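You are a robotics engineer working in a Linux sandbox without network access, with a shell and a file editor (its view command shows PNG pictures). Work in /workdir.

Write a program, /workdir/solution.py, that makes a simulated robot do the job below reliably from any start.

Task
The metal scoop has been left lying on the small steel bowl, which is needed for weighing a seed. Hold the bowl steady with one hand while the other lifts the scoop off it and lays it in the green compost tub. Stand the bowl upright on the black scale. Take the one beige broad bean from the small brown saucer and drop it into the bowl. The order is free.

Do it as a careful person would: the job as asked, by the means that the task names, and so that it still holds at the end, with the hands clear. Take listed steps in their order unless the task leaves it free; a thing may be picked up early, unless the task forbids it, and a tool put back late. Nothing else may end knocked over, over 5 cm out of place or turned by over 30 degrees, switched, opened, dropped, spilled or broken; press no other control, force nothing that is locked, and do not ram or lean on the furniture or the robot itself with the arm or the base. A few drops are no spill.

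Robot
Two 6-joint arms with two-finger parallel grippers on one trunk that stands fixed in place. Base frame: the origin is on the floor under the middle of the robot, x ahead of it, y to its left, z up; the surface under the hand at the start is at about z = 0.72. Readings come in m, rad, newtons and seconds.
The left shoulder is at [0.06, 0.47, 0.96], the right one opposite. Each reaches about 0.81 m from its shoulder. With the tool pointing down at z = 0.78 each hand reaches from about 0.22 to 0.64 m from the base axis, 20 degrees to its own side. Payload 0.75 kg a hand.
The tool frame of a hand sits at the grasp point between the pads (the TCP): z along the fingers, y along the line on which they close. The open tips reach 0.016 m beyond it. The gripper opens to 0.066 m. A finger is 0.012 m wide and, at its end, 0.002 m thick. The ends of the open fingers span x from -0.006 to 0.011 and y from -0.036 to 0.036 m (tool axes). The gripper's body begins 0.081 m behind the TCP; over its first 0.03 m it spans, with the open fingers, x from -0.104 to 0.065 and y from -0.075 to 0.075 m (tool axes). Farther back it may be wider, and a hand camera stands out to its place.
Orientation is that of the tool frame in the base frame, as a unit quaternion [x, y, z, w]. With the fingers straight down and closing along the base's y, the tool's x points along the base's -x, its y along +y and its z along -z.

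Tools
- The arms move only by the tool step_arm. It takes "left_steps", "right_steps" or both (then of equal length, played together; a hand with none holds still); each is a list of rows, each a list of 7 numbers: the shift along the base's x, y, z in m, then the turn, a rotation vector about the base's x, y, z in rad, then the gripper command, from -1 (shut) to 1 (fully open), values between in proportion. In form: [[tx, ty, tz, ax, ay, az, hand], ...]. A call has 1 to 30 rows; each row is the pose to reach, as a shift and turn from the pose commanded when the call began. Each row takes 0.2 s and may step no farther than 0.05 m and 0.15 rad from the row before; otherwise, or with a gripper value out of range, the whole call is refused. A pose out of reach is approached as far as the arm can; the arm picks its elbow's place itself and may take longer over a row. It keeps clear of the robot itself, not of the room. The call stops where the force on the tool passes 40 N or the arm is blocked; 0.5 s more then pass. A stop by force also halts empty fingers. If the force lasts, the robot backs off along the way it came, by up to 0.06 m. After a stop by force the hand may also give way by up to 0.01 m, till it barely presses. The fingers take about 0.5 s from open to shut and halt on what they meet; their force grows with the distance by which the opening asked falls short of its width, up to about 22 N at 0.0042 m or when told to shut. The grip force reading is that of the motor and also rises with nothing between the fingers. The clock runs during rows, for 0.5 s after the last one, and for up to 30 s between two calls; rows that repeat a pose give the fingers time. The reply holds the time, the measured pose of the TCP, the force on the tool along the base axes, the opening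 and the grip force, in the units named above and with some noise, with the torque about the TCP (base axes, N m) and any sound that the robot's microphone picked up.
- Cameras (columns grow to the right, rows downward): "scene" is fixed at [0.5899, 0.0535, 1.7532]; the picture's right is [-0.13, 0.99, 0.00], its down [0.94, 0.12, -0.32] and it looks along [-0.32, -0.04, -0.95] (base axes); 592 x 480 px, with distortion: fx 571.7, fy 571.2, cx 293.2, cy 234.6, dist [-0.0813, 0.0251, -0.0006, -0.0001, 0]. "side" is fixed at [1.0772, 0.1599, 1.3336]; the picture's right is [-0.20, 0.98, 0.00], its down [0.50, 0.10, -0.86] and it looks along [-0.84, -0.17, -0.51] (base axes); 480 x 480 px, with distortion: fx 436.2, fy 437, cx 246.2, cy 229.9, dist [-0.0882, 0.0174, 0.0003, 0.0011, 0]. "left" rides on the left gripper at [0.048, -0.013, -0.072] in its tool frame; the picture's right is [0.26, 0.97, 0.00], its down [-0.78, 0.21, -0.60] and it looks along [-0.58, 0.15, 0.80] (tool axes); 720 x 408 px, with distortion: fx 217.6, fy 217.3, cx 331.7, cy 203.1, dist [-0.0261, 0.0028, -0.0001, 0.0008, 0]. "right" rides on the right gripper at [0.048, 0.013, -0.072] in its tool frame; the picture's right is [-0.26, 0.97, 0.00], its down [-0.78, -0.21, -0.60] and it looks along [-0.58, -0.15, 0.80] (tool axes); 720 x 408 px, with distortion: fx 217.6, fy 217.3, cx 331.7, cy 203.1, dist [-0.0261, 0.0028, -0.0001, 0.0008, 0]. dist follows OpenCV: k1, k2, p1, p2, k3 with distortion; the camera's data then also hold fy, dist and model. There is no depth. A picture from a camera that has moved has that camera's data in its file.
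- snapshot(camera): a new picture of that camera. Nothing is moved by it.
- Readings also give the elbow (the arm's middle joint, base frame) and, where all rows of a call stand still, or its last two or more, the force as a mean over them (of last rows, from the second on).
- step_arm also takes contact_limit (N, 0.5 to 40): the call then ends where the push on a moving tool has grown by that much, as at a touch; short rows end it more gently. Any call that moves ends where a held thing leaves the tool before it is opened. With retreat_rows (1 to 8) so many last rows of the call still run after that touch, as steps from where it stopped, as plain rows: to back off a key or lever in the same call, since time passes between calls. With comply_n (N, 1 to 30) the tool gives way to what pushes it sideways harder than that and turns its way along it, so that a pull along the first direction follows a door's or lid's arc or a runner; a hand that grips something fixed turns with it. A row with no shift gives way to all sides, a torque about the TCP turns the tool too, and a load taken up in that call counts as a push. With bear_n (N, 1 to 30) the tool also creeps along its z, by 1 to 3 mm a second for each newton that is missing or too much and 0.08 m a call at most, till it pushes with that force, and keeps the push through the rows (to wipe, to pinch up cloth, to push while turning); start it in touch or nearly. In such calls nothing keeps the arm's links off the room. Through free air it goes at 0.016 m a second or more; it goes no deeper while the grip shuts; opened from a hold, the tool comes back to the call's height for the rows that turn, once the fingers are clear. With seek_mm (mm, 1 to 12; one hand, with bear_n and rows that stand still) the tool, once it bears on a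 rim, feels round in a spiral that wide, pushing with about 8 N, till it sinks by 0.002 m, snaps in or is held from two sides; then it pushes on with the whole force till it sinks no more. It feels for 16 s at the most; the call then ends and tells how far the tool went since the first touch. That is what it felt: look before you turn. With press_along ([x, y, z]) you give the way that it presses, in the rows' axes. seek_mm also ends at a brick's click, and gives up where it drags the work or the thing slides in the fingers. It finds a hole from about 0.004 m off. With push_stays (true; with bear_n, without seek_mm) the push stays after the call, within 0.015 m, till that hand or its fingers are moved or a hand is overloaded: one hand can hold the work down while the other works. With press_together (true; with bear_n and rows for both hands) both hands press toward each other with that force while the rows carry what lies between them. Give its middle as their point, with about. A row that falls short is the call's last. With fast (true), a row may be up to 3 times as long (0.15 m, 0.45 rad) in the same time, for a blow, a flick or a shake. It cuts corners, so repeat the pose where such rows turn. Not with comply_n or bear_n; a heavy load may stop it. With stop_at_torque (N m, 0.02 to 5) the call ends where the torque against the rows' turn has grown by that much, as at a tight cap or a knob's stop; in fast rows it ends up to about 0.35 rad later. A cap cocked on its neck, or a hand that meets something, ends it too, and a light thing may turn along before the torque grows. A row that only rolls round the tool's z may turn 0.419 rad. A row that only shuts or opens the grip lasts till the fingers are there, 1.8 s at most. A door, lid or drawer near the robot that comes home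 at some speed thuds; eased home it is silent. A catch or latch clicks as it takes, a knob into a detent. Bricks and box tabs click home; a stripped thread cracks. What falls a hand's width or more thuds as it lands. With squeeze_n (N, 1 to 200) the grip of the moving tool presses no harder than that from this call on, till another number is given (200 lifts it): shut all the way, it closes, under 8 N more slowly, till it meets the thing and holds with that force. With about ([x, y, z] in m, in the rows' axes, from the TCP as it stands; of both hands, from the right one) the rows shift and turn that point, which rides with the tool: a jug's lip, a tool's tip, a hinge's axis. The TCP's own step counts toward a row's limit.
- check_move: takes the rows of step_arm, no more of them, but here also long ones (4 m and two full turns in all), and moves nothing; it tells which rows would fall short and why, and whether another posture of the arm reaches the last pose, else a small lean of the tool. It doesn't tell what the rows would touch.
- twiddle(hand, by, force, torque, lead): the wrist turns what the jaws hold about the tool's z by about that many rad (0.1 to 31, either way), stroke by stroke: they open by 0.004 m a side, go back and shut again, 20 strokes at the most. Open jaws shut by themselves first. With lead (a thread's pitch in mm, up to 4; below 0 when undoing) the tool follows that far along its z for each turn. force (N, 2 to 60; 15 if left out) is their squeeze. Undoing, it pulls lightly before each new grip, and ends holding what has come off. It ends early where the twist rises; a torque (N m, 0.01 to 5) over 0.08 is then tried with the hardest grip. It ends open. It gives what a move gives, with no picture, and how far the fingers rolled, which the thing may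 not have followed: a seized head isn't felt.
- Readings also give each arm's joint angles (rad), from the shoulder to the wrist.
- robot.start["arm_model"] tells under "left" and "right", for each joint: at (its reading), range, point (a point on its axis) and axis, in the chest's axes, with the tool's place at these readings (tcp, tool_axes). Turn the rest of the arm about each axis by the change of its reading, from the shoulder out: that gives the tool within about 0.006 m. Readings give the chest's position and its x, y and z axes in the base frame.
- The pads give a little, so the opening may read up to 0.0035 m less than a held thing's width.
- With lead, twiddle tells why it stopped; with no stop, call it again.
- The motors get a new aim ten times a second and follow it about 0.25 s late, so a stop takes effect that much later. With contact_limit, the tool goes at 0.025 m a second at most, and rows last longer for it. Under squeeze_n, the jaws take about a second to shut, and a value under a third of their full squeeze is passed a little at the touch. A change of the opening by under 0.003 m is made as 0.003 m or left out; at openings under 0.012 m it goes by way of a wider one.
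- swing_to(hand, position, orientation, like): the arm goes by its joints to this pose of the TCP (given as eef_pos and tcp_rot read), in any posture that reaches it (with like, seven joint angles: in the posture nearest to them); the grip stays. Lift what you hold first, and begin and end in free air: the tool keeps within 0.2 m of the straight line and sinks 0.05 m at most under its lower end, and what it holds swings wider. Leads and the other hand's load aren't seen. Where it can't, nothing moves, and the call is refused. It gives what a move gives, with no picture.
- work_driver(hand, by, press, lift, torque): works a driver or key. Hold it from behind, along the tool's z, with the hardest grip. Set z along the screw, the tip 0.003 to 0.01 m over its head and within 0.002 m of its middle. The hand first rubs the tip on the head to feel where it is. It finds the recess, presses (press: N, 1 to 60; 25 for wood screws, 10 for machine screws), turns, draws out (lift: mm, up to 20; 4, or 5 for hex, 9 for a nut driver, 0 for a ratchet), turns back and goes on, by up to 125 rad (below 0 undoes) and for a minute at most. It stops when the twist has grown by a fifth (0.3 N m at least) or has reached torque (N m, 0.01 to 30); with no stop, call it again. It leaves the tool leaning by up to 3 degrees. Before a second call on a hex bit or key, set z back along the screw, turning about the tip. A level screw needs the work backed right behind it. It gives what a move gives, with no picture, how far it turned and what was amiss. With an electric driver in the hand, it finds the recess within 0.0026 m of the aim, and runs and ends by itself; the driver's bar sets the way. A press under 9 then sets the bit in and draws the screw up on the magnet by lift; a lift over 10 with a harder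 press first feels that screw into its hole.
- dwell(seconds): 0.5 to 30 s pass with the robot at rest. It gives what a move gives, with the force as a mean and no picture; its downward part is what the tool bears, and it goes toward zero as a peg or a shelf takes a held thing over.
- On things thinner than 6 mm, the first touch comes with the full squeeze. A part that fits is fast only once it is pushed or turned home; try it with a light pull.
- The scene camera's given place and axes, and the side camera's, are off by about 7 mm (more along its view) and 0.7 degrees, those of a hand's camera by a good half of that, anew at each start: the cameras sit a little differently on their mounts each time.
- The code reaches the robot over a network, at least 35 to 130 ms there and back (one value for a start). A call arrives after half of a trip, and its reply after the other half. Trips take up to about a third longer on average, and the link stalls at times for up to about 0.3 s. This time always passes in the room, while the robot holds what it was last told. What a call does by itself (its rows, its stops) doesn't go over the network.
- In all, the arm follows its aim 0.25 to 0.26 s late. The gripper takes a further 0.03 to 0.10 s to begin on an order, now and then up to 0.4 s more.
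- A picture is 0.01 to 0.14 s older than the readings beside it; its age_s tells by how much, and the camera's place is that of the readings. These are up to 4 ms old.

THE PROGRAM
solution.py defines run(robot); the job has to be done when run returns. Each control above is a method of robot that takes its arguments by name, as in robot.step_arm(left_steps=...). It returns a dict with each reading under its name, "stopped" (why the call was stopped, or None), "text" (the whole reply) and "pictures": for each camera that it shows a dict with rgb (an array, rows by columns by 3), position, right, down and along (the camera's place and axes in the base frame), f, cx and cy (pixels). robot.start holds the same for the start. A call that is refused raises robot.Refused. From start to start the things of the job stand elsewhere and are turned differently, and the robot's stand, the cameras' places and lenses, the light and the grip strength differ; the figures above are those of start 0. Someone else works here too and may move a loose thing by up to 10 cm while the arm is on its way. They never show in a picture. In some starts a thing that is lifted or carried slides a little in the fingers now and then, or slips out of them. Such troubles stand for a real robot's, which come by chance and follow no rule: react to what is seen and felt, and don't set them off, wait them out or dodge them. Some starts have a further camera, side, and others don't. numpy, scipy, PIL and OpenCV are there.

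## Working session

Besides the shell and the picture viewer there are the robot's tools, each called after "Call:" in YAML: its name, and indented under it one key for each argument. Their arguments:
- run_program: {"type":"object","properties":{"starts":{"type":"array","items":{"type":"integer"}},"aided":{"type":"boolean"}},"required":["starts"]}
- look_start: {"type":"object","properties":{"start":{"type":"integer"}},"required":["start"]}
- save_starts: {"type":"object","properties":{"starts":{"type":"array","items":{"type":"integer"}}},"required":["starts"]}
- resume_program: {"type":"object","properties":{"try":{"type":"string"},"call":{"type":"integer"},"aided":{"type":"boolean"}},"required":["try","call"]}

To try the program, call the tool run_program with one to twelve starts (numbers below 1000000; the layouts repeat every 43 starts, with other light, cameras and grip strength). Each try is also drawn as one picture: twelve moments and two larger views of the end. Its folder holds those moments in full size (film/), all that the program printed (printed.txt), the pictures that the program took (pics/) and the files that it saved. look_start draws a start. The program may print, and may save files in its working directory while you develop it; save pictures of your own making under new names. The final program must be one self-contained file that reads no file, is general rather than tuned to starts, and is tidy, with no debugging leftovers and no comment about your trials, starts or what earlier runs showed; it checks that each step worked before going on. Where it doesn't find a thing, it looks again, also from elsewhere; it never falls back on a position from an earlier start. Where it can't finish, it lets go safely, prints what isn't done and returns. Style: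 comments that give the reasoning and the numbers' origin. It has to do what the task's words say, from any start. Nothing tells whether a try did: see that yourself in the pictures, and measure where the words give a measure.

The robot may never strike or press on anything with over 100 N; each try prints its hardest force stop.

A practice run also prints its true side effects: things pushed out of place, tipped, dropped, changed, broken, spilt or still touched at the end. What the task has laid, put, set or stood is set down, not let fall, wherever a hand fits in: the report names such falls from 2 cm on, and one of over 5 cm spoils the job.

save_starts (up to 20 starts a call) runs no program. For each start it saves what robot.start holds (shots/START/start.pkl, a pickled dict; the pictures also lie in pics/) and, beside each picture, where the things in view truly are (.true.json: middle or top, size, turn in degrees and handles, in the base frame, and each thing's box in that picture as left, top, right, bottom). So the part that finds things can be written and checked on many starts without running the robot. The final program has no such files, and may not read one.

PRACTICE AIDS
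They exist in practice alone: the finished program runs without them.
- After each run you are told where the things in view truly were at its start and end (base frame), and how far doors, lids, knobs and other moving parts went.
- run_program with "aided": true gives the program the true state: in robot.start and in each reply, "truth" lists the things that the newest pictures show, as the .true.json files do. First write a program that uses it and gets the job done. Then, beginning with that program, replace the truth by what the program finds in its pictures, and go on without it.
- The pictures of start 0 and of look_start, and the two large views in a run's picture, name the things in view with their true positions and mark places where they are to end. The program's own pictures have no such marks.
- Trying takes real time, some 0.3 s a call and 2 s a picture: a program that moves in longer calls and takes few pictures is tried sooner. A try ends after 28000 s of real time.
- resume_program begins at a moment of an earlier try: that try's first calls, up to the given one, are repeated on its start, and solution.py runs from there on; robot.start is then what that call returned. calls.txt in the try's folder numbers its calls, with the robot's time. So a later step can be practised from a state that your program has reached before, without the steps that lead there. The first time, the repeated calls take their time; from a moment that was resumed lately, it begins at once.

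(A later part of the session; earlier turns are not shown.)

Call:
run_program:
  starts: [12,9,10,5]
  aided: true

```text
start 12: the program ran to its end; ended at 258 s after 190 calls; force stops 0; side effects: none; picture: runs/019_start12/film.png
truly, at the start (base frame, m): weighing dish middle [0.355, 0.0, 0.743], turned -90.0 degrees; compost scoop middle [0.355, -0.009, 0.778], turned -89.0 degrees; compost tub middle [0.313, 0.313, 0.765], turned 85.0 degrees; seed scale pan top [0.343, -0.25, 0.738], turned -90.0 degrees; broad bean seed middle [0.23, -0.1, 0.727], turned -90.0 degrees; wire card holder middle [0.587, -0.33, 0.983], turned -90.0 degrees; seed scale middle [0.325, -0.25, 0.729], turned -90.0 degrees; tansy leaves middle [0.615, -0.141, 0.844], turned to 0.1 degrees (shut 0.0, open 75.0); tansy leaves middle [0.575, -0.02, 0.842], turned to 0.3 degrees (shut 0.0, open 75.0); seed scale tare button middle [0.239, -0.305, 0.739], slid to -0.0 (shut 0.0, open 0.002); tansy leaves middle [0.616, -0.088, 0.831], turned to 0.0 degrees (shut 0.0, open 75.0); bean saucer middle [0.23, -0.1, 0.73], turned -90.0 degrees; tansy plant middle [0.618, -0.119, 0.766], turned -86.0 degrees; tansy leaves middle [0.59, 0.033, 0.844], turned to -0.0 degrees (shut 0.0, open 75.0); tagetes leaves middle [0.619, -0.439, 0.882], turned to 0.1 degrees (shut 0.0, open 75.0); tansy leaves middle [0.701, -0.08, 0.873], turned to 0.4 degrees (shut 0.0, open 75.0)
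truly, at the end (base frame, m): weighing dish middle [0.346, -0.25, 0.761], turned -141.0 degrees; compost scoop middle [0.301, 0.308, 0.762], turned -126.0 degrees; compost tub middle [0.313, 0.313, 0.765], turned 85.0 degrees; seed scale pan top [0.343, -0.25, 0.738], turned -90.0 degrees; broad bean seed middle [0.342, -0.25, 0.745], turned -87.0 degrees; wire card holder middle [0.587, -0.33, 0.983], turned -90.0 degrees; seed scale tare button middle [0.239, -0.305, 0.739], slid to -0.0 (shut 0.0, open 0.002); comfrey leaves middle [0.557, 0.41, 0.88], turned to 0.6 degrees (shut 0.0, open 75.0); comfrey leaves middle [0.566, 0.311, 0.871], turned to 0.2 degrees (shut 0.0, open 75.0); seed scale middle [0.325, -0.25, 0.729], turned -90.0 degrees; comfrey leaves middle [0.591, 0.386, 0.872], turned to -0.3 degrees (shut 0.0, open 75.0); comfrey leaves middle [0.571, 0.266, 0.861], turned to 0.0 degrees (shut 0.0, open 75.0); tagetes leaves middle [0.619, -0.439, 0.882], turned to 0.1 degrees (shut 0.0, open 75.0); comfrey plant middle [0.572, 0.284, 0.769], turned -93.0 degrees; tagetes leaves middle [0.615, -0.536, 0.88], turned to -0.0 degrees (shut 0.0, open 75.0); comfrey plant middle [0.58, 0.402, 0.769], turned -87.0 degrees
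truly, parts that move: tansy leaves turns from 0 (shut) to 75 (open) degrees: 0.1 at the start, 0 to 0.1 on the way, 0 at the end; tansy leaves turns from 0 (shut) to 75 (open) degrees: 0.3 at the start, -0 to 0.3 on the way, 0.3 at the end; seed scale tare button slides from 0 (shut) to 2 (open) mm: -0 at the start, -0 to -0 on the way, -0 at the end; tagetes leaves turns from 0 (shut) to 75 (open) degrees: 0.1 at the start, 0.1 to 0.1 on the way, 0.1 at the end; tansy leaves turns from 0 (shut) to 75 (open) degrees: 0.4 at the start, 0.4 to 0.4 on the way, 0.4 at the end; comfrey leaves turns from 0 (shut) to 75 (open) degrees: 0.6 at the start, -0.3 to 0.6 on the way, -0.3 at the end; comfrey leaves turns from 0 (shut) to 75 (open) degrees: 0.2 at the start, 0 to 0.2 on the way, 0 at the end; tagetes leaves turns from 0 (shut) to 75 (open) degrees: 0.1 at the start, 0.1 to 0.1 on the way, 0.1 at the end
Done.

start 9: the program ran to its end; ended at 461 s after 276 calls; force stops 0; side effects: bean was dropped, not set down; broad bean seed was let fall 7 cm into its place; picture: runs/019_start9/film.png
truly, at the start (base frame, m): weighing dish middle [0.405, -0.05, 0.743], turned -90.0 degrees; compost scoop middle [0.405, -0.06, 0.778], turned -89.0 degrees; compost tub middle [0.358, 0.253, 0.765], turned -74.0 degrees; seed scale pan top [0.393, -0.3, 0.738], turned -90.0 degrees; broad bean seed middle [0.28, -0.15, 0.727], turned -90.0 degrees; seed scale middle [0.375, -0.3, 0.729], turned -90.0 degrees; bean saucer middle [0.28, -0.15, 0.73], turned -90.0 degrees; seed scale tare button middle [0.289, -0.355, 0.739], slid to -0.0 (shut 0.0, open 0.002); wire card holder middle [0.637, -0.38, 0.983], turned -90.0 degrees; comfrey leaves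 middle [0.621, 0.216, 0.861], turned to 0.0 degrees (shut 0.0, open 75.0); comfrey leaves middle [0.616, 0.261, 0.871], turned to 0.2 degrees (shut 0.0, open 75.0); tansy leaves middle [0.624, -0.07, 0.842], turned to 0.3 degrees (shut 0.0, open 75.0); tansy leaves middle [0.665, -0.191, 0.844], turned to 0.1 degrees (shut 0.0, open 75.0); tansy leaves middle [0.666, -0.139, 0.831], turned to 0.0 degrees (shut 0.0, open 75.0); tansy leaves middle [0.64, -0.018, 0.844], turned to -0.0 degrees (shut 0.0, open 75.0); comfrey leaves middle [0.607, 0.36, 0.88], turned to 0.6 degrees (shut 0.0, open 75.0)
truly, at the end (base frame, m): weighing dish middle [0.352, -0.295, 0.761], turned -134.0 degrees; compost scoop middle [0.349, 0.253, 0.763], turned -101.0 degrees; compost tub middle [0.358, 0.253, 0.765], turned -74.0 degrees; seed scale pan top [0.393, -0.3, 0.738], turned -90.0 degrees; broad bean seed middle [0.342, -0.221, 0.741], turned -88.0 degrees; seed scale tare button middle [0.289, -0.355, 0.739], slid to -0.0 (shut 0.0, open 0.002); seed scale middle [0.375, -0.3, 0.729], turned -90.0 degrees; comfrey leaves middle [0.607, 0.36, 0.88], turned to 0.6 degrees (shut 0.0, open 75.0); wire card holder middle [0.637, -0.38, 0.983], turned -90.0 degrees; bean saucer middle [0.278, -0.15, 0.73], turned -90.0 degrees; comfrey leaves middle [0.616, 0.261, 0.871], turned to 0.2 degrees (shut 0.0, open 75.0); comfrey leaves middle [0.641, 0.335, 0.872], turned to -0.3 degrees (shut 0.0, open 75.0); comfrey leaves middle [0.621, 0.216, 0.861], turned to 0.0 degrees (shut 0.0, open 75.0); tagetes leaves middle [0.669, -0.489, 0.882], turned to 0.1 degrees (shut 0.0, open 75.0); comfrey plant middle [0.63, 0.352, 0.769], turned -87.0 degrees
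truly, parts that move: seed scale tare button slides from 0 (shut) to 2 (open) mm: -0 at the start, -0 to -0 on the way, -0 at the end; comfrey leaves turns from 0 (shut) to 75 (open) degrees: 0 at the start, 0 to 0.2 on the way, 0 at the end; tansy leaves turns from 0 (shut) to 75 (open) degrees: 0.3 at the start, -0 to 0.3 on the way, -0 at the end; tansy leaves turns from 0 (shut) to 75 (open) degrees: 0.1 at the start, 0 to 0.1 on the way, 0 at the end; comfrey leaves turns from 0 (shut) to 75 (open) degrees: 0.6 at the start, -0.3 to 0.6 on the way, -0.3 at the end; tagetes leaves turns from 0 (shut) to 75 (open) degrees: 0.1 at the start, 0.1 to 0.1 on the way, 0.1 at the end; tansy leaves turns from 0 (shut) to 75 (open) degrees: 0.3 at the start, 0.3 to 0.3 on the way, 0.3 at the end; comfrey leaves turns from 0 (shut) to 75 (open) degrees: 0 at the start, 0 to 0.6 on the way, 0.6 at the end
FAULT ('midway bean', 'drop')
move_bean: injected slip
move_bean: the bean is not where it was
move_bean: the bean is not where it was
move_bean: the bean is not where it was
Not done: bean dropped into the bowl

start 10: the program ran to its end; ended at 471 s after 300 calls; force stops 0; side effects: none; picture: runs/019_start10/film.png
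truly, at the start (base frame, m): weighing dish middle [0.455, -0.05, 0.743], turned -90.0 degrees; compost scoop middle [0.455, -0.06, 0.778], turned -89.0 degrees; compost tub middle [0.336, 0.315, 0.765], turned -96.0 degrees; seed scale pan top [0.443, -0.3, 0.738], turned -90.0 degrees; broad bean seed middle [0.33, -0.15, 0.727], turned -90.0 degrees; seed scale middle [0.425, -0.3, 0.729], turned -90.0 degrees; bean saucer middle [0.33, -0.15, 0.73], turned -90.0 degrees; seed scale tare button middle [0.339, -0.355, 0.739], slid to -0.0 (shut 0.0, open 0.002); tansy leaves middle [0.715, -0.191, 0.844], turned to 0.1 degrees (shut 0.0, open 75.0); tansy leaves middle [0.674, -0.07, 0.842], turned to 0.3 degrees (shut 0.0, open 75.0); wire card holder middle [0.687, -0.38, 0.983], turned -90.0 degrees; tansy leaves middle [0.716, -0.139, 0.831], turned to 0.0 degrees (shut 0.0, open 75.0); tansy leaves middle [0.69, -0.018, 0.844], turned to -0.0 degrees (shut 0.0, open 75.0); tansy plant middle [0.718, -0.169, 0.766], turned -86.0 degrees; tansy plant middle [0.688, -0.043, 0.766], turned -93.0 degrees; tagetes leaves middle [0.719, -0.489, 0.882], turned to 0.1 degrees (shut 0.0, open 75.0)
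truly, at the end (base frame, m): weighing dish middle [0.448, -0.299, 0.761], turned -118.0 degrees; compost scoop middle [0.337, 0.315, 0.762], turned -127.0 degrees; compost tub middle [0.336, 0.315, 0.765], turned -96.0 degrees; seed scale pan top [0.443, -0.3, 0.738], turned -90.0 degrees; broad bean seed middle [0.448, -0.302, 0.745], turned -92.0 degrees; seed scale tare button middle [0.339, -0.355, 0.739], slid to -0.0 (shut 0.0, open 0.002); seed scale middle [0.425, -0.3, 0.729], turned -90.0 degrees; bean saucer middle [0.337, -0.148, 0.73], turned -90.0 degrees; comfrey leaves middle [0.657, 0.36, 0.88], turned to 0.6 degrees (shut 0.0, open 75.0); wire card holder middle [0.687, -0.38, 0.983], turned -90.0 degrees; comfrey leaves middle [0.666, 0.261, 0.871], turned to 0.2 degrees (shut 0.0, open 75.0); comfrey leaves middle [0.691, 0.335, 0.872], turned to -0.3 degrees (shut 0.0, open 75.0); comfrey leaves middle [0.671, 0.216, 0.861], turned to 0.0 degrees (shut 0.0, open 75.0)
truly, parts that move: seed scale tare button slides from 0 (shut) to 2 (open) mm: -0 at the start, -0 to -0 on the way, -0 at the end; tansy leaves turns from 0 (shut) to 75 (open) degrees: 0.1 at the start, 0 to 0.1 on the way, 0 at the end; tansy leaves turns from 0 (shut) to 75 (open) degrees: 0.3 at the start, -0 to 0.3 on the way, -0 at the end; tagetes leaves turns from 0 (shut) to 75 (open) degrees: 0.1 at the start, 0.1 to 0.1 on the way, 0.1 at the end; comfrey leaves turns from 0 (shut) to 75 (open) degrees: 0.6 at the start, 0 to 0.6 on the way, 0.6 at the end; comfrey leaves turns from 0 (shut) to 75 (open) degrees: 0.6 at the start, -0.3 to 0.6 on the way, -0.3 at the end; comfrey leaves turns from 0 (shut) to 75 (open) degrees: 0.2 at the start, 0 to 0.2 on the way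, 0 at the end; tansy leaves turns from 0 (shut) to 75 (open) degrees: 0.3 at the start, 0.3 to 0.3 on the way, 0.3 at the end
FAULT ('midway bowl', 'drop')
move_bowl: injected slip
move_bowl: the right hand does not reach [ 0.4 -0.1  0.8]
FAULT ('beanlift', 'drop', (0.08, 0.02, 0.02))
move_bean: injected slip
move_bean: the bean is not where it was
Done.

start 5: the program ran to its end; ended at 242 s after 174 calls; force stops 0; side effects: none; picture: runs/019_start5/film.png
truly, at the start (base frame, m): weighing dish middle [0.455, -0.05, 0.743], turned -90.0 degrees; compost scoop middle [0.455, -0.06, 0.778], turned -89.0 degrees; compost tub middle [0.334, 0.32, 0.765], turned -94.0 degrees; seed scale pan top [0.443, -0.3, 0.738], turned -90.0 degrees; broad bean seed middle [0.33, -0.15, 0.727], turned -90.0 degrees; seed scale middle [0.425, -0.3, 0.729], turned -90.0 degrees; bean saucer middle [0.33, -0.15, 0.73], turned -90.0 degrees; seed scale tare button middle [0.339, -0.355, 0.739], slid to -0.0 (shut 0.0, open 0.002); wire card holder middle [0.687, -0.38, 0.983], turned -90.0 degrees; tansy leaves middle [0.715, -0.191, 0.844], turned to 0.1 degrees (shut 0.0, open 75.0); tansy leaves middle [0.674, -0.07, 0.842], turned to 0.3 degrees (shut 0.0, open 75.0); tansy leaves middle [0.716, -0.139, 0.831], turned to 0.0 degrees (shut 0.0, open 75.0); tansy leaves middle [0.69, -0.018, 0.844], turned to -0.0 degrees (shut 0.0, open 75.0); tansy plant middle [0.718, -0.169, 0.766], turned -86.0 degrees; tansy plant middle [0.688, -0.043, 0.766], turned -93.0 degrees; tagetes leaves middle [0.719, -0.489, 0.882], turned to 0.1 degrees (shut 0.0, open 75.0)
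truly, at the end (base frame, m): weighing dish middle [0.447, -0.301, 0.761], turned -134.0 degrees; compost scoop middle [0.328, 0.326, 0.761], turned -128.0 degrees; compost tub middle [0.334, 0.32, 0.765], turned -94.0 degrees; seed scale pan top [0.443, -0.3, 0.738], turned -90.0 degrees; broad bean seed middle [0.456, -0.301, 0.745], turned -87.0 degrees; seed scale tare button middle [0.339, -0.355, 0.739], slid to -0.0 (shut 0.0, open 0.002); seed scale middle [0.425, -0.3, 0.729], turned -90.0 degrees; bean saucer middle [0.327, -0.149, 0.73], turned -90.0 degrees; comfrey leaves middle [0.657, 0.36, 0.88], turned to 0.6 degrees (shut 0.0, open 75.0); wire card holder middle [0.687, -0.38, 0.983], turned -90.0 degrees; comfrey leaves middle [0.666, 0.261, 0.871], turned to 0.2 degrees (shut 0.0, open 75.0); comfrey leaves middle [0.691, 0.335, 0.872], turned to -0.3 degrees (shut 0.0, open 75.0); comfrey leaves middle [0.671, 0.216, 0.861], turned to 0.0 degrees (shut 0.0, open 75.0)
truly, parts that move: seed scale tare button slides from 0 (shut) to 2 (open) mm: -0 at the start, -0 to -0 on the way, -0 at the end; tansy leaves turns from 0 (shut) to 75 (open) degrees: 0.1 at the start, 0 to 0.1 on the way, 0 at the end; tansy leaves turns from 0 (shut) to 75 (open) degrees: 0.3 at the start, -0 to 0.3 on the way, -0 at the end; tagetes leaves turns from 0 (shut) to 75 (open) degrees: 0.1 at the start, 0.1 to 0.1 on the way, 0.1 at the end; comfrey leaves turns from 0 (shut) to 75 (open) degrees: 0.6 at the start, -0.3 to 0.6 on the way, -0.3 at the end; comfrey leaves turns from 0 (shut) to 75 (open) degrees: 0.2 at the start, 0 to 0.2 on the way, 0 at the end; comfrey leaves turns from 0 (shut) to 75 (open) degrees: 0 at the start, 0 to 0.6 on the way, 0.6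 at the end; tansy leaves turns from 0 (shut) to 75 (open) degrees: 0.3 at the start, 0.3 to 0.3 on the way, 0.3 at the end
Done.
```

```bash
cd /workdir; wc -l src/*; ls runs | tail -20
```

```text
  108 src/a_head.py
  193 src/b_arm.py
  107 src/c_shapes.py
  285 src/d_view.py
  198 src/e_hand.py
  630 src/f_job.py
   74 src/z_debug.py
    2 src/z_faults.py
    1 src/z_tubs.py
 1598 total
016_start22
016_start23
016_start24
016_start26
016_start27
016_start28
016_start29
016_start30
017_start10
017_start12
017_start20
017_start4
017_start7
017_start8
017_start9
018_start12
019_start10
019_start12
019_start5
019_start9
```

```bash
cd /workdir; cat src/f_job.py
```

```text
# ---------------------------------------------------------------- the job

# How far a loose scoop may be off a guess, in place and in turn (rad).
LOOSE = np.array([0.04, 0.04, 0.025, 0.4, 0.4, 0.4])


def pinch(rim, outward, slope, lean, depth):
    """The pose in which the fingertips are `depth` along the fingers beyond a wall's rim."""
    R = astride(outward, slope, lean)
    return Place(rim + R[:, 2] * depth - R @ TIPS, R)


def apart(a, b):
    return np.linalg.norm((a.p - b.p)[:2])


def near_side(stack):
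    """The level way across the scoop on the bowl that points toward the robot."""
    across = heading(stack.yaw + 90)
    return across if across[0] < 0 else -across


def berth(tub, points):
    """The shift that puts these points on the tub's base with most room to its walls and the deck; and that room."""
    ways = np.vstack([tub.R.T[:2], -tub.R.T[:2], heading(180)])
    # The tub's flaring walls guide a scoop in, but it would stay lying on the deck: 6 mm more for that.
    walls = np.r_[TUB_INSIDE, TUB_INSIDE, tub.p[0] - FREE_X[0] - 0.006] - (points @ ways.T).max(0)
    steps = np.arange(-0.12, 0.12, 0.002)
    shifts = box(steps, steps, (-points[:, 2].min(),))
    gaps = walls - shifts @ ways.T
    best = np.exp(-gaps / 0.005).sum(1).argmin()
    return tub.p + shifts[best], gaps[best].min()


class Job:
    def __init__(self, robot):
        self.robot = robot
        self.left, self.right = Hand(robot, "left"), Hand(robot, "right")
        self.fixed = [camera for camera in ("scene", "side") if camera in robot.start["pictures"]]
        self.places = {}        # where each thing was last seen or let go, by its name
        self.tub_marks = {}     # where each fixed camera saw the tub at that time
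        self.attitude = None    # the left hand's tilt in the tub, with its camera toward x

    # ------------------------------------------------------------ finding things

    def overview(self, camera):
        picture = self.robot.snapshot(camera=camera)["pictures"][camera]
        view = View(picture)
        view.hide(self.left.bulk() + self.right.bulk() + [DECK])
        LOOK(camera, picture, view)
        return view

    def hints(self, hand, shape, height):
        """Places to look at: the last known one, what the fixed cameras show, then all along the bench."""
        if shape.name in self.places:
            yield Place([*self.places[shape.name].p[:2], height], self.places[shape.name].R)
        for camera in self.fixed:
            if not hand.load:
                hand.park()
            found = self.overview(camera).find(shape, Place([0.38, 0.1 * hand.sign, height], np.eye(3)), 0.45)
            FOUND(shape, found)
            if found.quality > 0.8 * shape.sure:
                yield Place([*found.p[:2], height], found.R)
        if not hand.load:
            for y in (0.1, 0.3, -0.1):
                yield Place([0.38, y * hand.sign, height], np.eye(3))

    def spot(self, hand, shape, view, hint, reach=0.18):
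        """A thing's place in a hand's view, noted, or None if it does not show there."""
        found = view.track(shape, hint) if hand.load else view.find(shape, hint, reach)
        FOUND(shape, found)
        if found.quality < shape.sure or found.sight < (0.1 if hand.load else 0.5):
            return None
        hand.tip, self.places[shape.name] = found.tip, found
        return found

    def locate(self, hand, shape, height=BENCH, outlook=None):
        """Find a thing with a hand's camera. Returns that view; a loaded hand looks from `outlook(place)`."""
        for hint in self.hints(hand, shape, height):
            if hand.load:
                hand.carry(hand.nearest(hand.as_read(outlook(hint))))
            view = hand.look() if hand.load else hand.look_over(hint.p)
            if self.spot(hand, shape, view, hint):
                return view
        raise Trouble(f"the {shape.name} is not to be seen")

    def follow(self, hand, shape, slack):
        """Look at a thing again; it has to lie within `slack` of where it was. Returns the view."""
        view, last = hand.look(), self.places[shape.name]
        found = view.track(shape, last)
        FOUND(shape, found)
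        if found.quality > shape.sure:
            hand.tip, self.places[shape.name] = found.tip, found
        if found.quality <= shape.sure or apart(found, last) > slack:
            raise Trouble(f"the {shape.name} is not where it was")
        return view

    def close_in(self, hand, grasp, see, stages, within):
        """Go toward the pose `grasp()` in stages, looking anew at each. Returns that pose.

        The joints have play that the readings do not show, so a sideways step right before
        the thing cannot be trusted. The last stage is therefore approached again until the
        picture shows the fingers in line, `within` so much along the way that they close.
        """
        def stage(distance, slack):
            hand.go(hand.as_read(grasp()).back(distance), max(0.04, 1.2 * distance))
            see(slack)

        # The reading's error changes by up to 4 cm with the posture, but little between stages.
        for distance, slack in zip(stages, (0.05, 0.025, 0.025)):
            stage(distance, slack)
        for _ in range(4):
            pose = hand.as_read(grasp())
            miss = np.abs(pose.inverse().of(hand.pose.p))
            MISS(miss)
            if miss[1] < within and miss[0] < 0.005:
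                return pose
            hand.go(pose.back(stages[-1] + 0.012), 0.04, learn=False)
            stage(stages[-1], 0.025)
        raise Trouble(f"the {hand.side} hand does not get in line")

    # ------------------------------------------------------------ the scoop

    def hold_bowl(self, shape):
        """Pinch the rim on the robot's side, where the scoop leaves it free."""
        hand = self.right

        def grasp(lean):
            bowl = self.places[shape.name]
            outward = near_side(bowl) if shape is STACK else heading(side)
            rim = bowl.p + outward * BOWL_RADIUS + UP * BOWL_HEIGHT
            return pinch(rim, outward, BOWL_SLOPE, lean, 0.016)

        # A lean of 16 degrees keeps 3 cm from the left gripper; more gains reach, less bends the wrist.
        side = 180 if self.places[shape.name].p[0] > 0.34 else 90
        lean = hand.first_fit((16, 24, 32, 38, 8, 0), grasp)
        STEP('to bowl', hand)
        hand.opening = 0.019    # the inner finger has 23 mm between the rim and the scoop
        pose = self.close_in(hand, lambda: grasp(lean), lambda slack: self.follow(hand, shape, slack),
                             (0.12, 0.06, 0.027), 0.003)
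        if hand.enter(pose):
            raise Trouble("a fingertip has met the bowl")
        hand.take(BOWL, grasp(lean).inverse() @ self.places[shape.name])

    def wall_grasp(self, slope):
        """The left hand on the scoop's far wall, leaning toward the mouth as far as its camera lets it."""
        scoop, far = self.places[STACK.name] @ ON_BOWL, -near_side(self.places[STACK.name])
        rim = scoop.of([0.016, 0.0369 * np.sign(far @ scoop.R[:, 1]), 0.0153])
        return pinch(rim, far, slope, 40, 0.023)

    def draw_bowl(self, shift):
        """Slide the held bowl along the bench, let it settle and grip it anew."""
        hand = self.right
        hand.go(hand.pose.moved(shift + 0.001 * UP), 0.02)
        self.places[STACK.name] = self.places[STACK.name].moved(shift)
        hand.release(0.012)
        hand.take(BOWL, hand.hold)

    def take_scoop(self):
        """Pinch the scoop on the bowl, which the right hand holds."""
        hand = self.left
        hand.opening = 0.026
        hand.go(hand.nearest(hand.as_read(self.wall_grasp(5)).back(0.13)))
        self.follow(hand, STACK, 0.05)

        def short(slope):
            # At full reach friction alone reads 32 of the 40 N that stop the arm; 12 mm less make it 27.
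            return hand.overreach(hand.as_read(self.wall_grasp(slope))) + 0.012

        # Sloping outward keeps the hands apart, but each degree costs 2 mm of reach.
        slope = 8 - np.clip(short(8) / 0.002, 0, 6)
        MISS((slope, short(slope) * 1000))
        if short(slope) > 0.005:
            self.draw_bowl(unit((hand.shoulder - self.right.pose.p) * [1, 1, 0]) * short(slope))
        pose = self.close_in(hand, lambda: self.wall_grasp(slope), lambda slack: self.follow(hand, STACK, slack),
                             (0.075, 0.042), 0.004)
        if hand.enter(pose):
            raise Trouble("a fingertip has met the scoop")
        self.right.rest_a_while()
        self.right.check_grip()
        # The wall flares by 21 degrees where it is pinched, so the scoop rolls until it lies along the pads.
        stack, pose = self.places[STACK.name], self.wall_grasp(slope)
        along = np.cross(near_side(stack), UP) @ pose.R
        rolled = Place(np.zeros(3), turn(along * np.radians(slope - 21)))
        hand.take(SCOOP, rolled @ pose.inverse() @ stack @ ON_BOWL)
        self.places[SCOOP.name] = hand.true_pose() @ hand.hold
        # In the tub the hand may lean by 29 degrees, or its camera would meet the rim.
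        self.attitude = astride(heading(-90), 5, 29)

    def lift_scoop(self):
        """Up off the bowl, then out from under the right gripper, which hangs 9 cm over the scoop."""
        hand = self.left
        for shift, speed in (([0.0, 0.005, 0.04], 0.05), ([0.01, 0.05, 0.075], 0.1), ([0.0, 0.14, 0.09], 0.12)):
            if hand.pose.p[1] < hand.taken.p[1] + shift[1] + 0.015:
                hand.go(hand.taken.moved(shift), speed)
                STEP('scooplift', hand)
        hand.check_grip()

    def seek_scoop(self, view, shape, near, reach):
        """The place of a scoop that may lie at any slant within `reach` of a point, or None."""
        starts = []
        for plan in view.candidates(shape, np.array([*near[:2], BENCH + 0.05]), reach, 6):
            # Height, pitch and roll: on its back or side, leaning on the bowl or the tub, or across either.
            for height, pitch, roll in ((0.025, -6, 0), (0.037, 0, 90), (0.037, 0, -90), (0.07, -25, 0),
                                        (0.07, 25, 0), (0.09, 15, 90), (0.09, 15, -90), (0.09, 0, 0)):
                ray = plan.p - view.eye
                starts.append(Place(view.eye + ray * (BENCH + height - view.eye[2]) / ray[2],
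                                    plan.R @ turn([0, np.radians(pitch), 0]) @ turn([np.radians(roll), 0, 0])))
        for offsets, keep in (((6.0, 3.0), 8), ((3.0, 1.5), 1)):
            fits = [view.fit_slanted(shape, start, LOOSE, offsets) for start in starts]
            starts = sorted(fits, key=lambda fit: -fit.score)[:keep]
        FOUND(shape, starts[0])
        return starts[0] if starts[0].quality > shape.sure and starts[0].sight > 0.6 else None

    def locate_scoop(self):
        """Find a scoop that has got away. Returns the shape by which it showed.

        The bare bowl would pass for the scoop's body, so it is left out till nothing else remains.
        """
        hand, tub, bowl = self.left, self.places[TUB.name].p, self.places[STACK.name].p
        cover = padded(bowl + BOWL.corners, 0.015)
        for near in (self.places[SCOOP.name].p, (bowl + tub) / 2, tub + [0, 0.1, 0], bowl - [0, 0.05, 0], bowl):
            # From a little farther out, since the fingers hide what lies 6 cm beyond the point.
            view = hand.look_over(near + [0.035, 0, 0])
            if near is not bowl:
                view.hide([view.as_seen(cover, view.tip)])
            fits = [(found.quality - shape.sure, found, shape) for shape in (SCOOP, LIGHT_SCOOP)
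                    if (found := self.seek_scoop(view, shape, near, 0.18))]
            if fits:
                _, self.places[SCOOP.name], shape = max(fits, key=lambda fit: fit[0])
                return shape
        raise Trouble("the scoop is not to be seen")

    def pick_up_scoop(self, shape):
        """Take a scoop that has got away by its neck, where it balances whichever way up it lies."""
        hand = self.left

        def see(slack):
            view, last = hand.look(), self.places[SCOOP.name]
            found = max((view.fit_slanted(shape, last, LOOSE / 2, offsets) for offsets in LADDERS),
                        key=lambda fit: fit.score)
            FOUND(shape, found)
            if found.quality < 0.7 * shape.sure or apart(found, last) > slack:
                raise Trouble("the scoop is not where it was")
            self.places[SCOOP.name] = found

        def grasp(posture):
            scoop, (side, lean) = self.places[SCOOP.name], posture
            return Place(scoop.of([-0.055, 0, 0.006]), leaning(0, lean, scoop.yaw + side))

        sides = sorted((0, 180), key=lambda side: abs(wrap(self.places[SCOOP.name].yaw + side - 140)))
        posture = hand.first_fit([(side, lean) for lean in (0, 15, -20, 30) for side in sides], grasp)
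        hand.opening = 0.042
        hand.enter(self.close_in(hand, lambda: grasp(posture), see, (0.14, 0.08, 0.05), 0.005))
        hand.take(SCOOP, hand.true_pose().inverse() @ self.places[SCOOP.name])
        # It goes into the tub with its length level.
        length = leaning(0, 0, 0) @ hand.hold.R[:, 0]
        self.attitude = turn([0, np.arctan(length[2] / length[0]), 0]) @ leaning(0, 0, 0)
        hand.go(hand.pose.moved(UP * 0.03), 0.05)

    def find_tub(self):
        """Find the tub with the left hand, and note where the fixed cameras see it then."""
        view = self.locate(self.left, TUB)
        self.left.park()
        self.tub_marks = {}
        for camera in self.fixed:
            self.tub_marks[camera] = self.tub_from(camera)
        return view

    def tub_from(self, camera):
        view = self.overview(camera)
        view.height_doubt = 0.002
        found = view.track(TUB, self.places[TUB.name])
        FOUND(TUB, found)
        return found if found.quality > 0.9 * TUB.sure and found.sight > 0.33 else None

    def tub_now(self):
        """The tub's place. The held scoop fills the hand's picture, so a fixed camera tells whether it was moved."""
        tub = self.places[TUB.name]
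        for camera in self.fixed:
            now, then = self.tub_from(camera), self.tub_marks.get(camera)
            if now:
                # Fixed and hand cameras differ by 3.5 cm at most, and a fit wavers by 8 mm and 4 degrees.
                then = then if then and apart(then, tub) < 0.035 else tub
                swing = wrap(now.yaw - then.yaw, 180)
                if apart(now, then) > 0.008 or abs(swing) > 4:
                    return Place(tub.p + (now.p - then.p) * [1, 1, 0], about_z(swing) @ tub.R)
                break
        return tub

    def lay_scoop(self):
        hand = self.left

        def placed(tub, azimuth):
            R = about_z(azimuth) @ self.attitude
            p, room = berth(tub, hand.hold.of(SCOOP.corners) @ R.T)
            return Place(p, R), room

        def aim(tub):
            """The hand's pose with the scoop's lowest point at the tub's base.

            The scoop is as long as the tub's floor, so it goes in on a diagonal. With the camera
            toward 65 degrees the hand leans neither over the crates nor into its own arm; that
            gives way, by 10 degrees a millimetre, where the scoop has less than 8 mm of room.
            """
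            azimuths = sorted((tub.yaw + end + way * angle for end in (0, 180) for way in (1, -1) for angle in (30, 40)),
                              key=lambda a: abs(wrap(a - 65)) - 10000 * min(placed(tub, a)[1], 0.008))
            azimuth = hand.first_fit(azimuths, lambda a: placed(tub, a)[0].moved(UP * COMPOST))
            MISS((wrap(azimuth), placed(tub, azimuth)[1] * 1000))
            return hand.as_read(placed(tub, azimuth)[0])

        tub = self.tub_now()
        for _ in range(3):
            pose = aim(tub)
            hand.carry(pose.moved(UP * (TUB_HEIGHT + 0.03)))
            STEP('nearTub', hand)
            aimed, tub = tub, self.tub_now()
            if apart(aimed, tub) < 0.015 and abs(wrap(aimed.yaw - tub.yaw, 180)) < 6:
                break
        else:
            raise Trouble("the tub does not stay where it is")
        hand.go(pose.moved(UP * (TUB_HEIGHT + 0.012)), 0.05)
        pose = pose.moved(UP * (COMPOST + 0.012))
        hand.go(pose, 0.06, learn=False)
        STEP('intub0', hand)
        # The scoop may give in the fingers unfelt, but 5 cm down it lies on the compost in any case.
        hand.lower(pose, 0.05)
        STEP('intub', hand)
        self.places[TUB.name], self.tub_marks = tub, {}
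        self.places[SCOOP.name] = hand.true_pose() @ hand.hold
        hand.release(hand.gap + 0.021)
        STEP('released', hand)

    def in_tub(self, scoop):
        """Whether all of a scoop lies within the tub's rim, and its middle 15 mm below it."""
        inside = self.places[TUB.name].inverse() @ scoop
        plan = np.abs(inside.of(SCOOP.corners))[:, :2]
        return COMPOST - 0.005 < inside.p[2] < TUB_HEIGHT - 0.015 and (plan < TUB.corners.max(0)[:2] + 0.005).all()

    def scoop_seen_in_tub(self):
        view = self.find_tub()
        tub = self.places[TUB.name]
        view.settle(tub.tip, 0.006)
        scoop = self.seek_scoop(view, LIGHT_SCOOP, tub.p, 0.08)
        return scoop and self.in_tub(scoop)

    def scoop_back_on_bowl(self):
        """Whether the scoop lies across the bowl as before, within 35 degrees of the bench's length."""
        last = self.places[STACK.name]
        stack = self.spot(self.right, STACK, self.right.look_over(last.p), last, 0.12)
        return stack and abs(wrap(stack.yaw - 90, 180)) < 35

    def move_scoop(self):
        left, right = self.left, self.right
        if SCOOP.name not in self.places:
            if not right.load:
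                self.locate(right, STACK)
                self.hold_bowl(STACK)
            self.take_scoop()
        elif not left.load:
            # It has slipped or lies badly: free the way, then see where it is.
            right.let_go()
            if self.scoop_seen_in_tub():
                return
            if self.scoop_back_on_bowl():
                self.hold_bowl(STACK)
                self.take_scoop()
            else:
                right.park()
                shape = self.locate_scoop()
                if self.in_tub(self.places[SCOOP.name]):
                    return
                self.pick_up_scoop(shape)
        if right.load:
            self.lift_scoop()
        self.lay_scoop()
        if not self.scoop_seen_in_tub():
            raise Trouble("the scoop does not lie in the tub")

    # ------------------------------------------------------------ the bowl

    def stand_bowl(self):
        hand = self.right
        if hand.pose.p[2] < hand.taken.p[2] + 0.02:
            hand.go(hand.pose.moved(UP * 0.04), 0.05)
        hand.check_hold()
        STEP('bowllift', hand)

        def over(scale, height):
            # With the hand at this side of the bowl, its camera looks across the scale.
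            side = 130 if scale.p[0] > 0.3 else 90
            turned = about_z(side - azimuth_of(hand.hold.inverse().p))
            return Place(scale.of(PAN + UP * height), turned) @ hand.hold.inverse()

        def outlook(scale):
            # From 5 cm short of the pan the camera sees the display and a corner past the bowl.
            pose = over(scale, 0.035)
            return pose.moved(pose.R[:, 0] * [0.05, 0.05, 0])

        self.locate(hand, SCALE, outlook=outlook)
        hand.go(hand.as_read(over(self.places[SCALE.name], 0.025)), 0.06)
        hand.check_hold()
        self.follow(hand, SCALE, 0.025)
        pose = hand.as_read(over(self.places[SCALE.name], 0.01))
        hand.go(pose, 0.04)
        STEP('overpan', hand)
        if not hand.lower(pose, 0.03):
            raise Trouble("the bowl does not meet the pan")
        STEP('onscale', hand)
        self.places[BOWL.name] = Place((hand.true_pose() @ hand.hold).p, np.eye(3))
        hand.release(0.018)
        STEP('stood', hand)

    def bowl_on_scale(self):
        """How far from the pan's middle the bowl stands, or None if it is not upright on the scale; and the view."""
        view = self.locate(self.right, SCALE)
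        scale = self.places[SCALE.name]
        pan = Place(scale.of(PAN), np.eye(3))
        view.settle(scale.tip, 0.004)
        bowl = self.spot(self.right, BOWL_ON_SCALE, view, pan, 0.08)
        return bowl and apart(bowl, pan), view

    def move_bowl(self):
        hand = self.right
        if not hand.load:
            off = self.bowl_on_scale()[0]
            if off is not None and off < ON_PAN:
                return
            if off is None:
                self.places.setdefault(BOWL.name, self.places[STACK.name])
                self.locate(hand, BOWL)
            self.hold_bowl(BOWL if off is None else BOWL_ON_SCALE)
        self.stand_bowl()
        off = self.bowl_on_scale()[0]
        if off is None or off > ON_PAN:
            raise Trouble("the bowl does not stand on the scale's pan")

    # ------------------------------------------------------------ the bean

    def bean_in(self, shape, floor, slack):
        """Look at a dish again. Returns whether the bean lies on its floor, and notes where."""
        view = self.follow(self.right, shape, slack)
        dish = self.places[shape.name]
        view.settle(dish.tip, 0.001)
        found = view.find(BEAN, dish.moved(UP * floor), 0.035)
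        FOUND(BEAN, found)
        there = found.quality > BEAN.sure and apart(found, dish) < 0.04
        if there:
            self.places[BEAN.name] = found
        return there

    def bean_at(self, guess, slack):
        """Look for the bean on the bench or the scale. Returns whether it lies near a guess, and notes where."""
        view = self.right.look()
        view.settle(self.right.tip, 0.001)
        on_scale = (np.abs(self.places[SCALE.name].inverse().of(guess.p)) < SCALE.corners.max(0))[:2].all()
        found = view.find(STRAY_BEAN, Place([*guess.p[:2], BENCH + SCALE_HEIGHT * on_scale], guess.R), slack)
        FOUND(STRAY_BEAN, found)
        there = found.quality > STRAY_BEAN.sure
        if there:
            self.places[BEAN.name] = found
        return there

    def locate_stray_bean(self):
        """Search round where it was lost, the saucer and the bowl, and look closer at whatever might be it."""
        hand = self.right
        for near in [self.places[name].p for name in (BEAN.name, SAUCER.name, BOWL.name) if name in self.places]:
            view = hand.look_over(near + [0.035, 0, 0])
            view.settle(hand.tip, 0.004)
            for _ in range(3):
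                found = view.find(STRAY_BEAN, Place([*near[:2], BENCH], np.eye(3)), 0.2)
                FOUND(STRAY_BEAN, found)
                if found.quality < 0.8 * STRAY_BEAN.sure:
                    break
                hand.hover(found.p)
                if self.bean_at(found, 0.04):
                    return
                view.hide([view.as_seen(padded([found.p], 0.03), view.tip)])
        raise Trouble("the bean is not to be seen")

    def take_bean(self, still_there):
        hand = self.right

        def see(slack):
            if not still_there(slack):
                raise Trouble("the bean is not where it was")

        def grasp(posture):
            bean, (skew, lean, tip) = self.places[BEAN.name], posture
            side = -120 + wrap(bean.yaw + 120, 180) + skew
            R = turn(-np.radians(tip) * heading(side)) @ leaning(side + 180, lean, side)
            # As the hand leans, only the lower corner of a fingertip gets below the bean's widest line.
            return Place(bean.p - R @ (TIPS - [0.00015 * lean, 0, 0]), R)

        # Best is a hand straight down, across the bean. Near the deck it has to tip, lean or be skewed.
        posture = hand.first_fit(((0, 0, 0), (0, 0, 3), (0, 0, 6), (0, 15, 3), (-15, 25, 6), (-30, 25, 6), (-30, 35, 6)), grasp)
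        MISS(posture)
        STEP('to bean', hand)
        hand.opening = 0.028
        pose = self.close_in(hand, lambda: grasp(posture), see, (0.12, 0.05, 0.02), 0.003).moved(UP * 0.006)
        hand.go(pose, 0.03, learn=False)
        if not hand.lower(pose, 0.02):
            raise Trouble("the fingertips do not meet what the bean lies on")
        STEP('bean0', hand)
        hand.take(BEAN, Place(TIPS, np.diag([1.0, -1.0, -1.0])), 10)
        hand.go(hand.pose.moved(UP * 0.03), 0.05)
        hand.check_grip()
        STEP('beanlift', hand)

    def draw_saucer(self):
        """Hook the shut fingertips inside the saucer's far wall and draw it out from the deck."""
        hand = self.right
        R = turn([0, np.radians(10), 0]) @ SIDEWAYS

        def hook(saucer, radius):
            return Place(saucer.p + [radius, 0, SAUCER_FLOOR + 0.006] - R @ TIPS, R)

        hand.opening = 0
        pose = self.close_in(hand, lambda: hook(self.places[SAUCER.name], 0.024),
                             lambda slack: self.follow(hand, SAUCER, slack), (0.04,), 0.005)
        hand.enter(pose)
        saucer = self.places[SAUCER.name]
        self.places[SAUCER.name] = saucer = Place([ROOMY_X, *saucer.p[1:]], saucer.R)
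        # 6 mm over the floor, the fingertips meet the wall 34 mm from the middle.
        hand.go(hand.as_read(hook(saucer, 0.034)), 0.02, learn=False)
        STEP('drawn', hand)
        hand.go(hand.as_read(hook(saucer, 0.028)).back(0.02), 0.04)

    def fetch_bean(self):
        hand = self.right
        self.locate(hand, SAUCER)
        hand.hover(self.places[SAUCER.name].p)
        in_saucer = self.bean_in(SAUCER, SAUCER_FLOOR, 0.05)
        if in_saucer and self.places[SAUCER.name].p[0] < ROOMY_X - 0.007:
            self.draw_saucer()
            hand.hover(self.places[SAUCER.name].p)
            in_saucer = self.bean_in(SAUCER, SAUCER_FLOOR, 0.05)
        if in_saucer:
            self.take_bean(lambda slack: self.bean_in(SAUCER, SAUCER_FLOOR, slack))
        else:
            self.locate_stray_bean()
            self.take_bean(lambda slack: self.bean_at(self.places[BEAN.name], slack))

    def drop_bean(self):
        """Let the bean go from 1 cm over the bowl's floor, so that it cannot bounce out."""
        hand = self.right

        def over(bowl):
            return Place(bowl.p + UP * (BOWL_FLOOR + 0.014) - SIDEWAYS @ TIPS, SIDEWAYS)

        self.locate(hand, BOWL_ON_SCALE, BENCH + SCALE_HEIGHT, lambda bowl: over(bowl).back(0.07))
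        pose = self.close_in(hand, lambda: over(self.places[BOWL.name]),
                             lambda slack: self.follow(hand, BOWL_ON_SCALE, slack), (0.045,), 0.005)
        hand.go(pose, 0.04)
        STEP('inbowl', hand)
        hand.release(hand.gap + 0.012)
        hand.go(pose.back(0.08), 0.08)

    def bean_in_bowl(self):
        self.right.hover(self.places[BOWL.name].p)
        return self.bean_in(BOWL_ON_SCALE, BOWL_FLOOR, 0.05)

    def move_bean(self):
        if not self.right.load:
            if BEAN.name in self.places and self.bean_in_bowl():
                return
            self.fetch_bean()
        self.drop_bean()
        if not self.bean_in_bowl():
            raise Trouble("the bean does not lie in the bowl")

    # ------------------------------------------------------------ the whole

    def survey(self):
        self.left.park()
        self.right.park()
        self.find_tub()
        self.locate(self.right, SCALE)

    def recover(self):
        """After a mishap: note where a load was lost, and take empty hands out of the way."""
        for hand in (self.left, self.right):
            hand.rest_a_while()
            if hand.load and hand.gap < EMPTY:
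                self.places[hand.load.name] = Place((hand.true_pose() @ hand.hold).p, np.eye(3))
                hand.load = None
            if not hand.load:
                hand.grip(max(hand.opening, 0.019))
                hand.withdraw()

    def attempt(self, step):
        """Try a step up to four times. Returns whether it worked."""
        for count in range(4):
            try:
                if count:
                    self.recover()
                step()
                return True
            except (Trouble, self.robot.Refused) as trouble:
                print(f"{step.__name__}: {trouble}")
                TROUBLE(self, trouble)
        return False

    def let_go(self):
        for hand in (self.left, self.right):
            self.attempt(hand.let_go)

    def do(self):
        """Work through the steps. One is tried if the one before has got far enough to clear its way."""
        self.attempt(self.survey)
        undone = []
        for step, needed, text in ((self.move_scoop, SCALE, "scoop laid in the tub"),
                                   (self.move_bowl, SCOOP, "bowl stood on the scale"),
                                   (self.move_bean, BOWL, "bean dropped into the bowl")):
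            if needed.name not in self.places or not self.attempt(step):
                undone.append(text)
                self.let_go()
        self.let_go()
        print("Not done: " + "; ".join(undone) if undone else "Done.")


def run(robot):
    job = Job(robot)
    BEGIN(job)
    try:
        job.do()
    finally:
        END(job)
```

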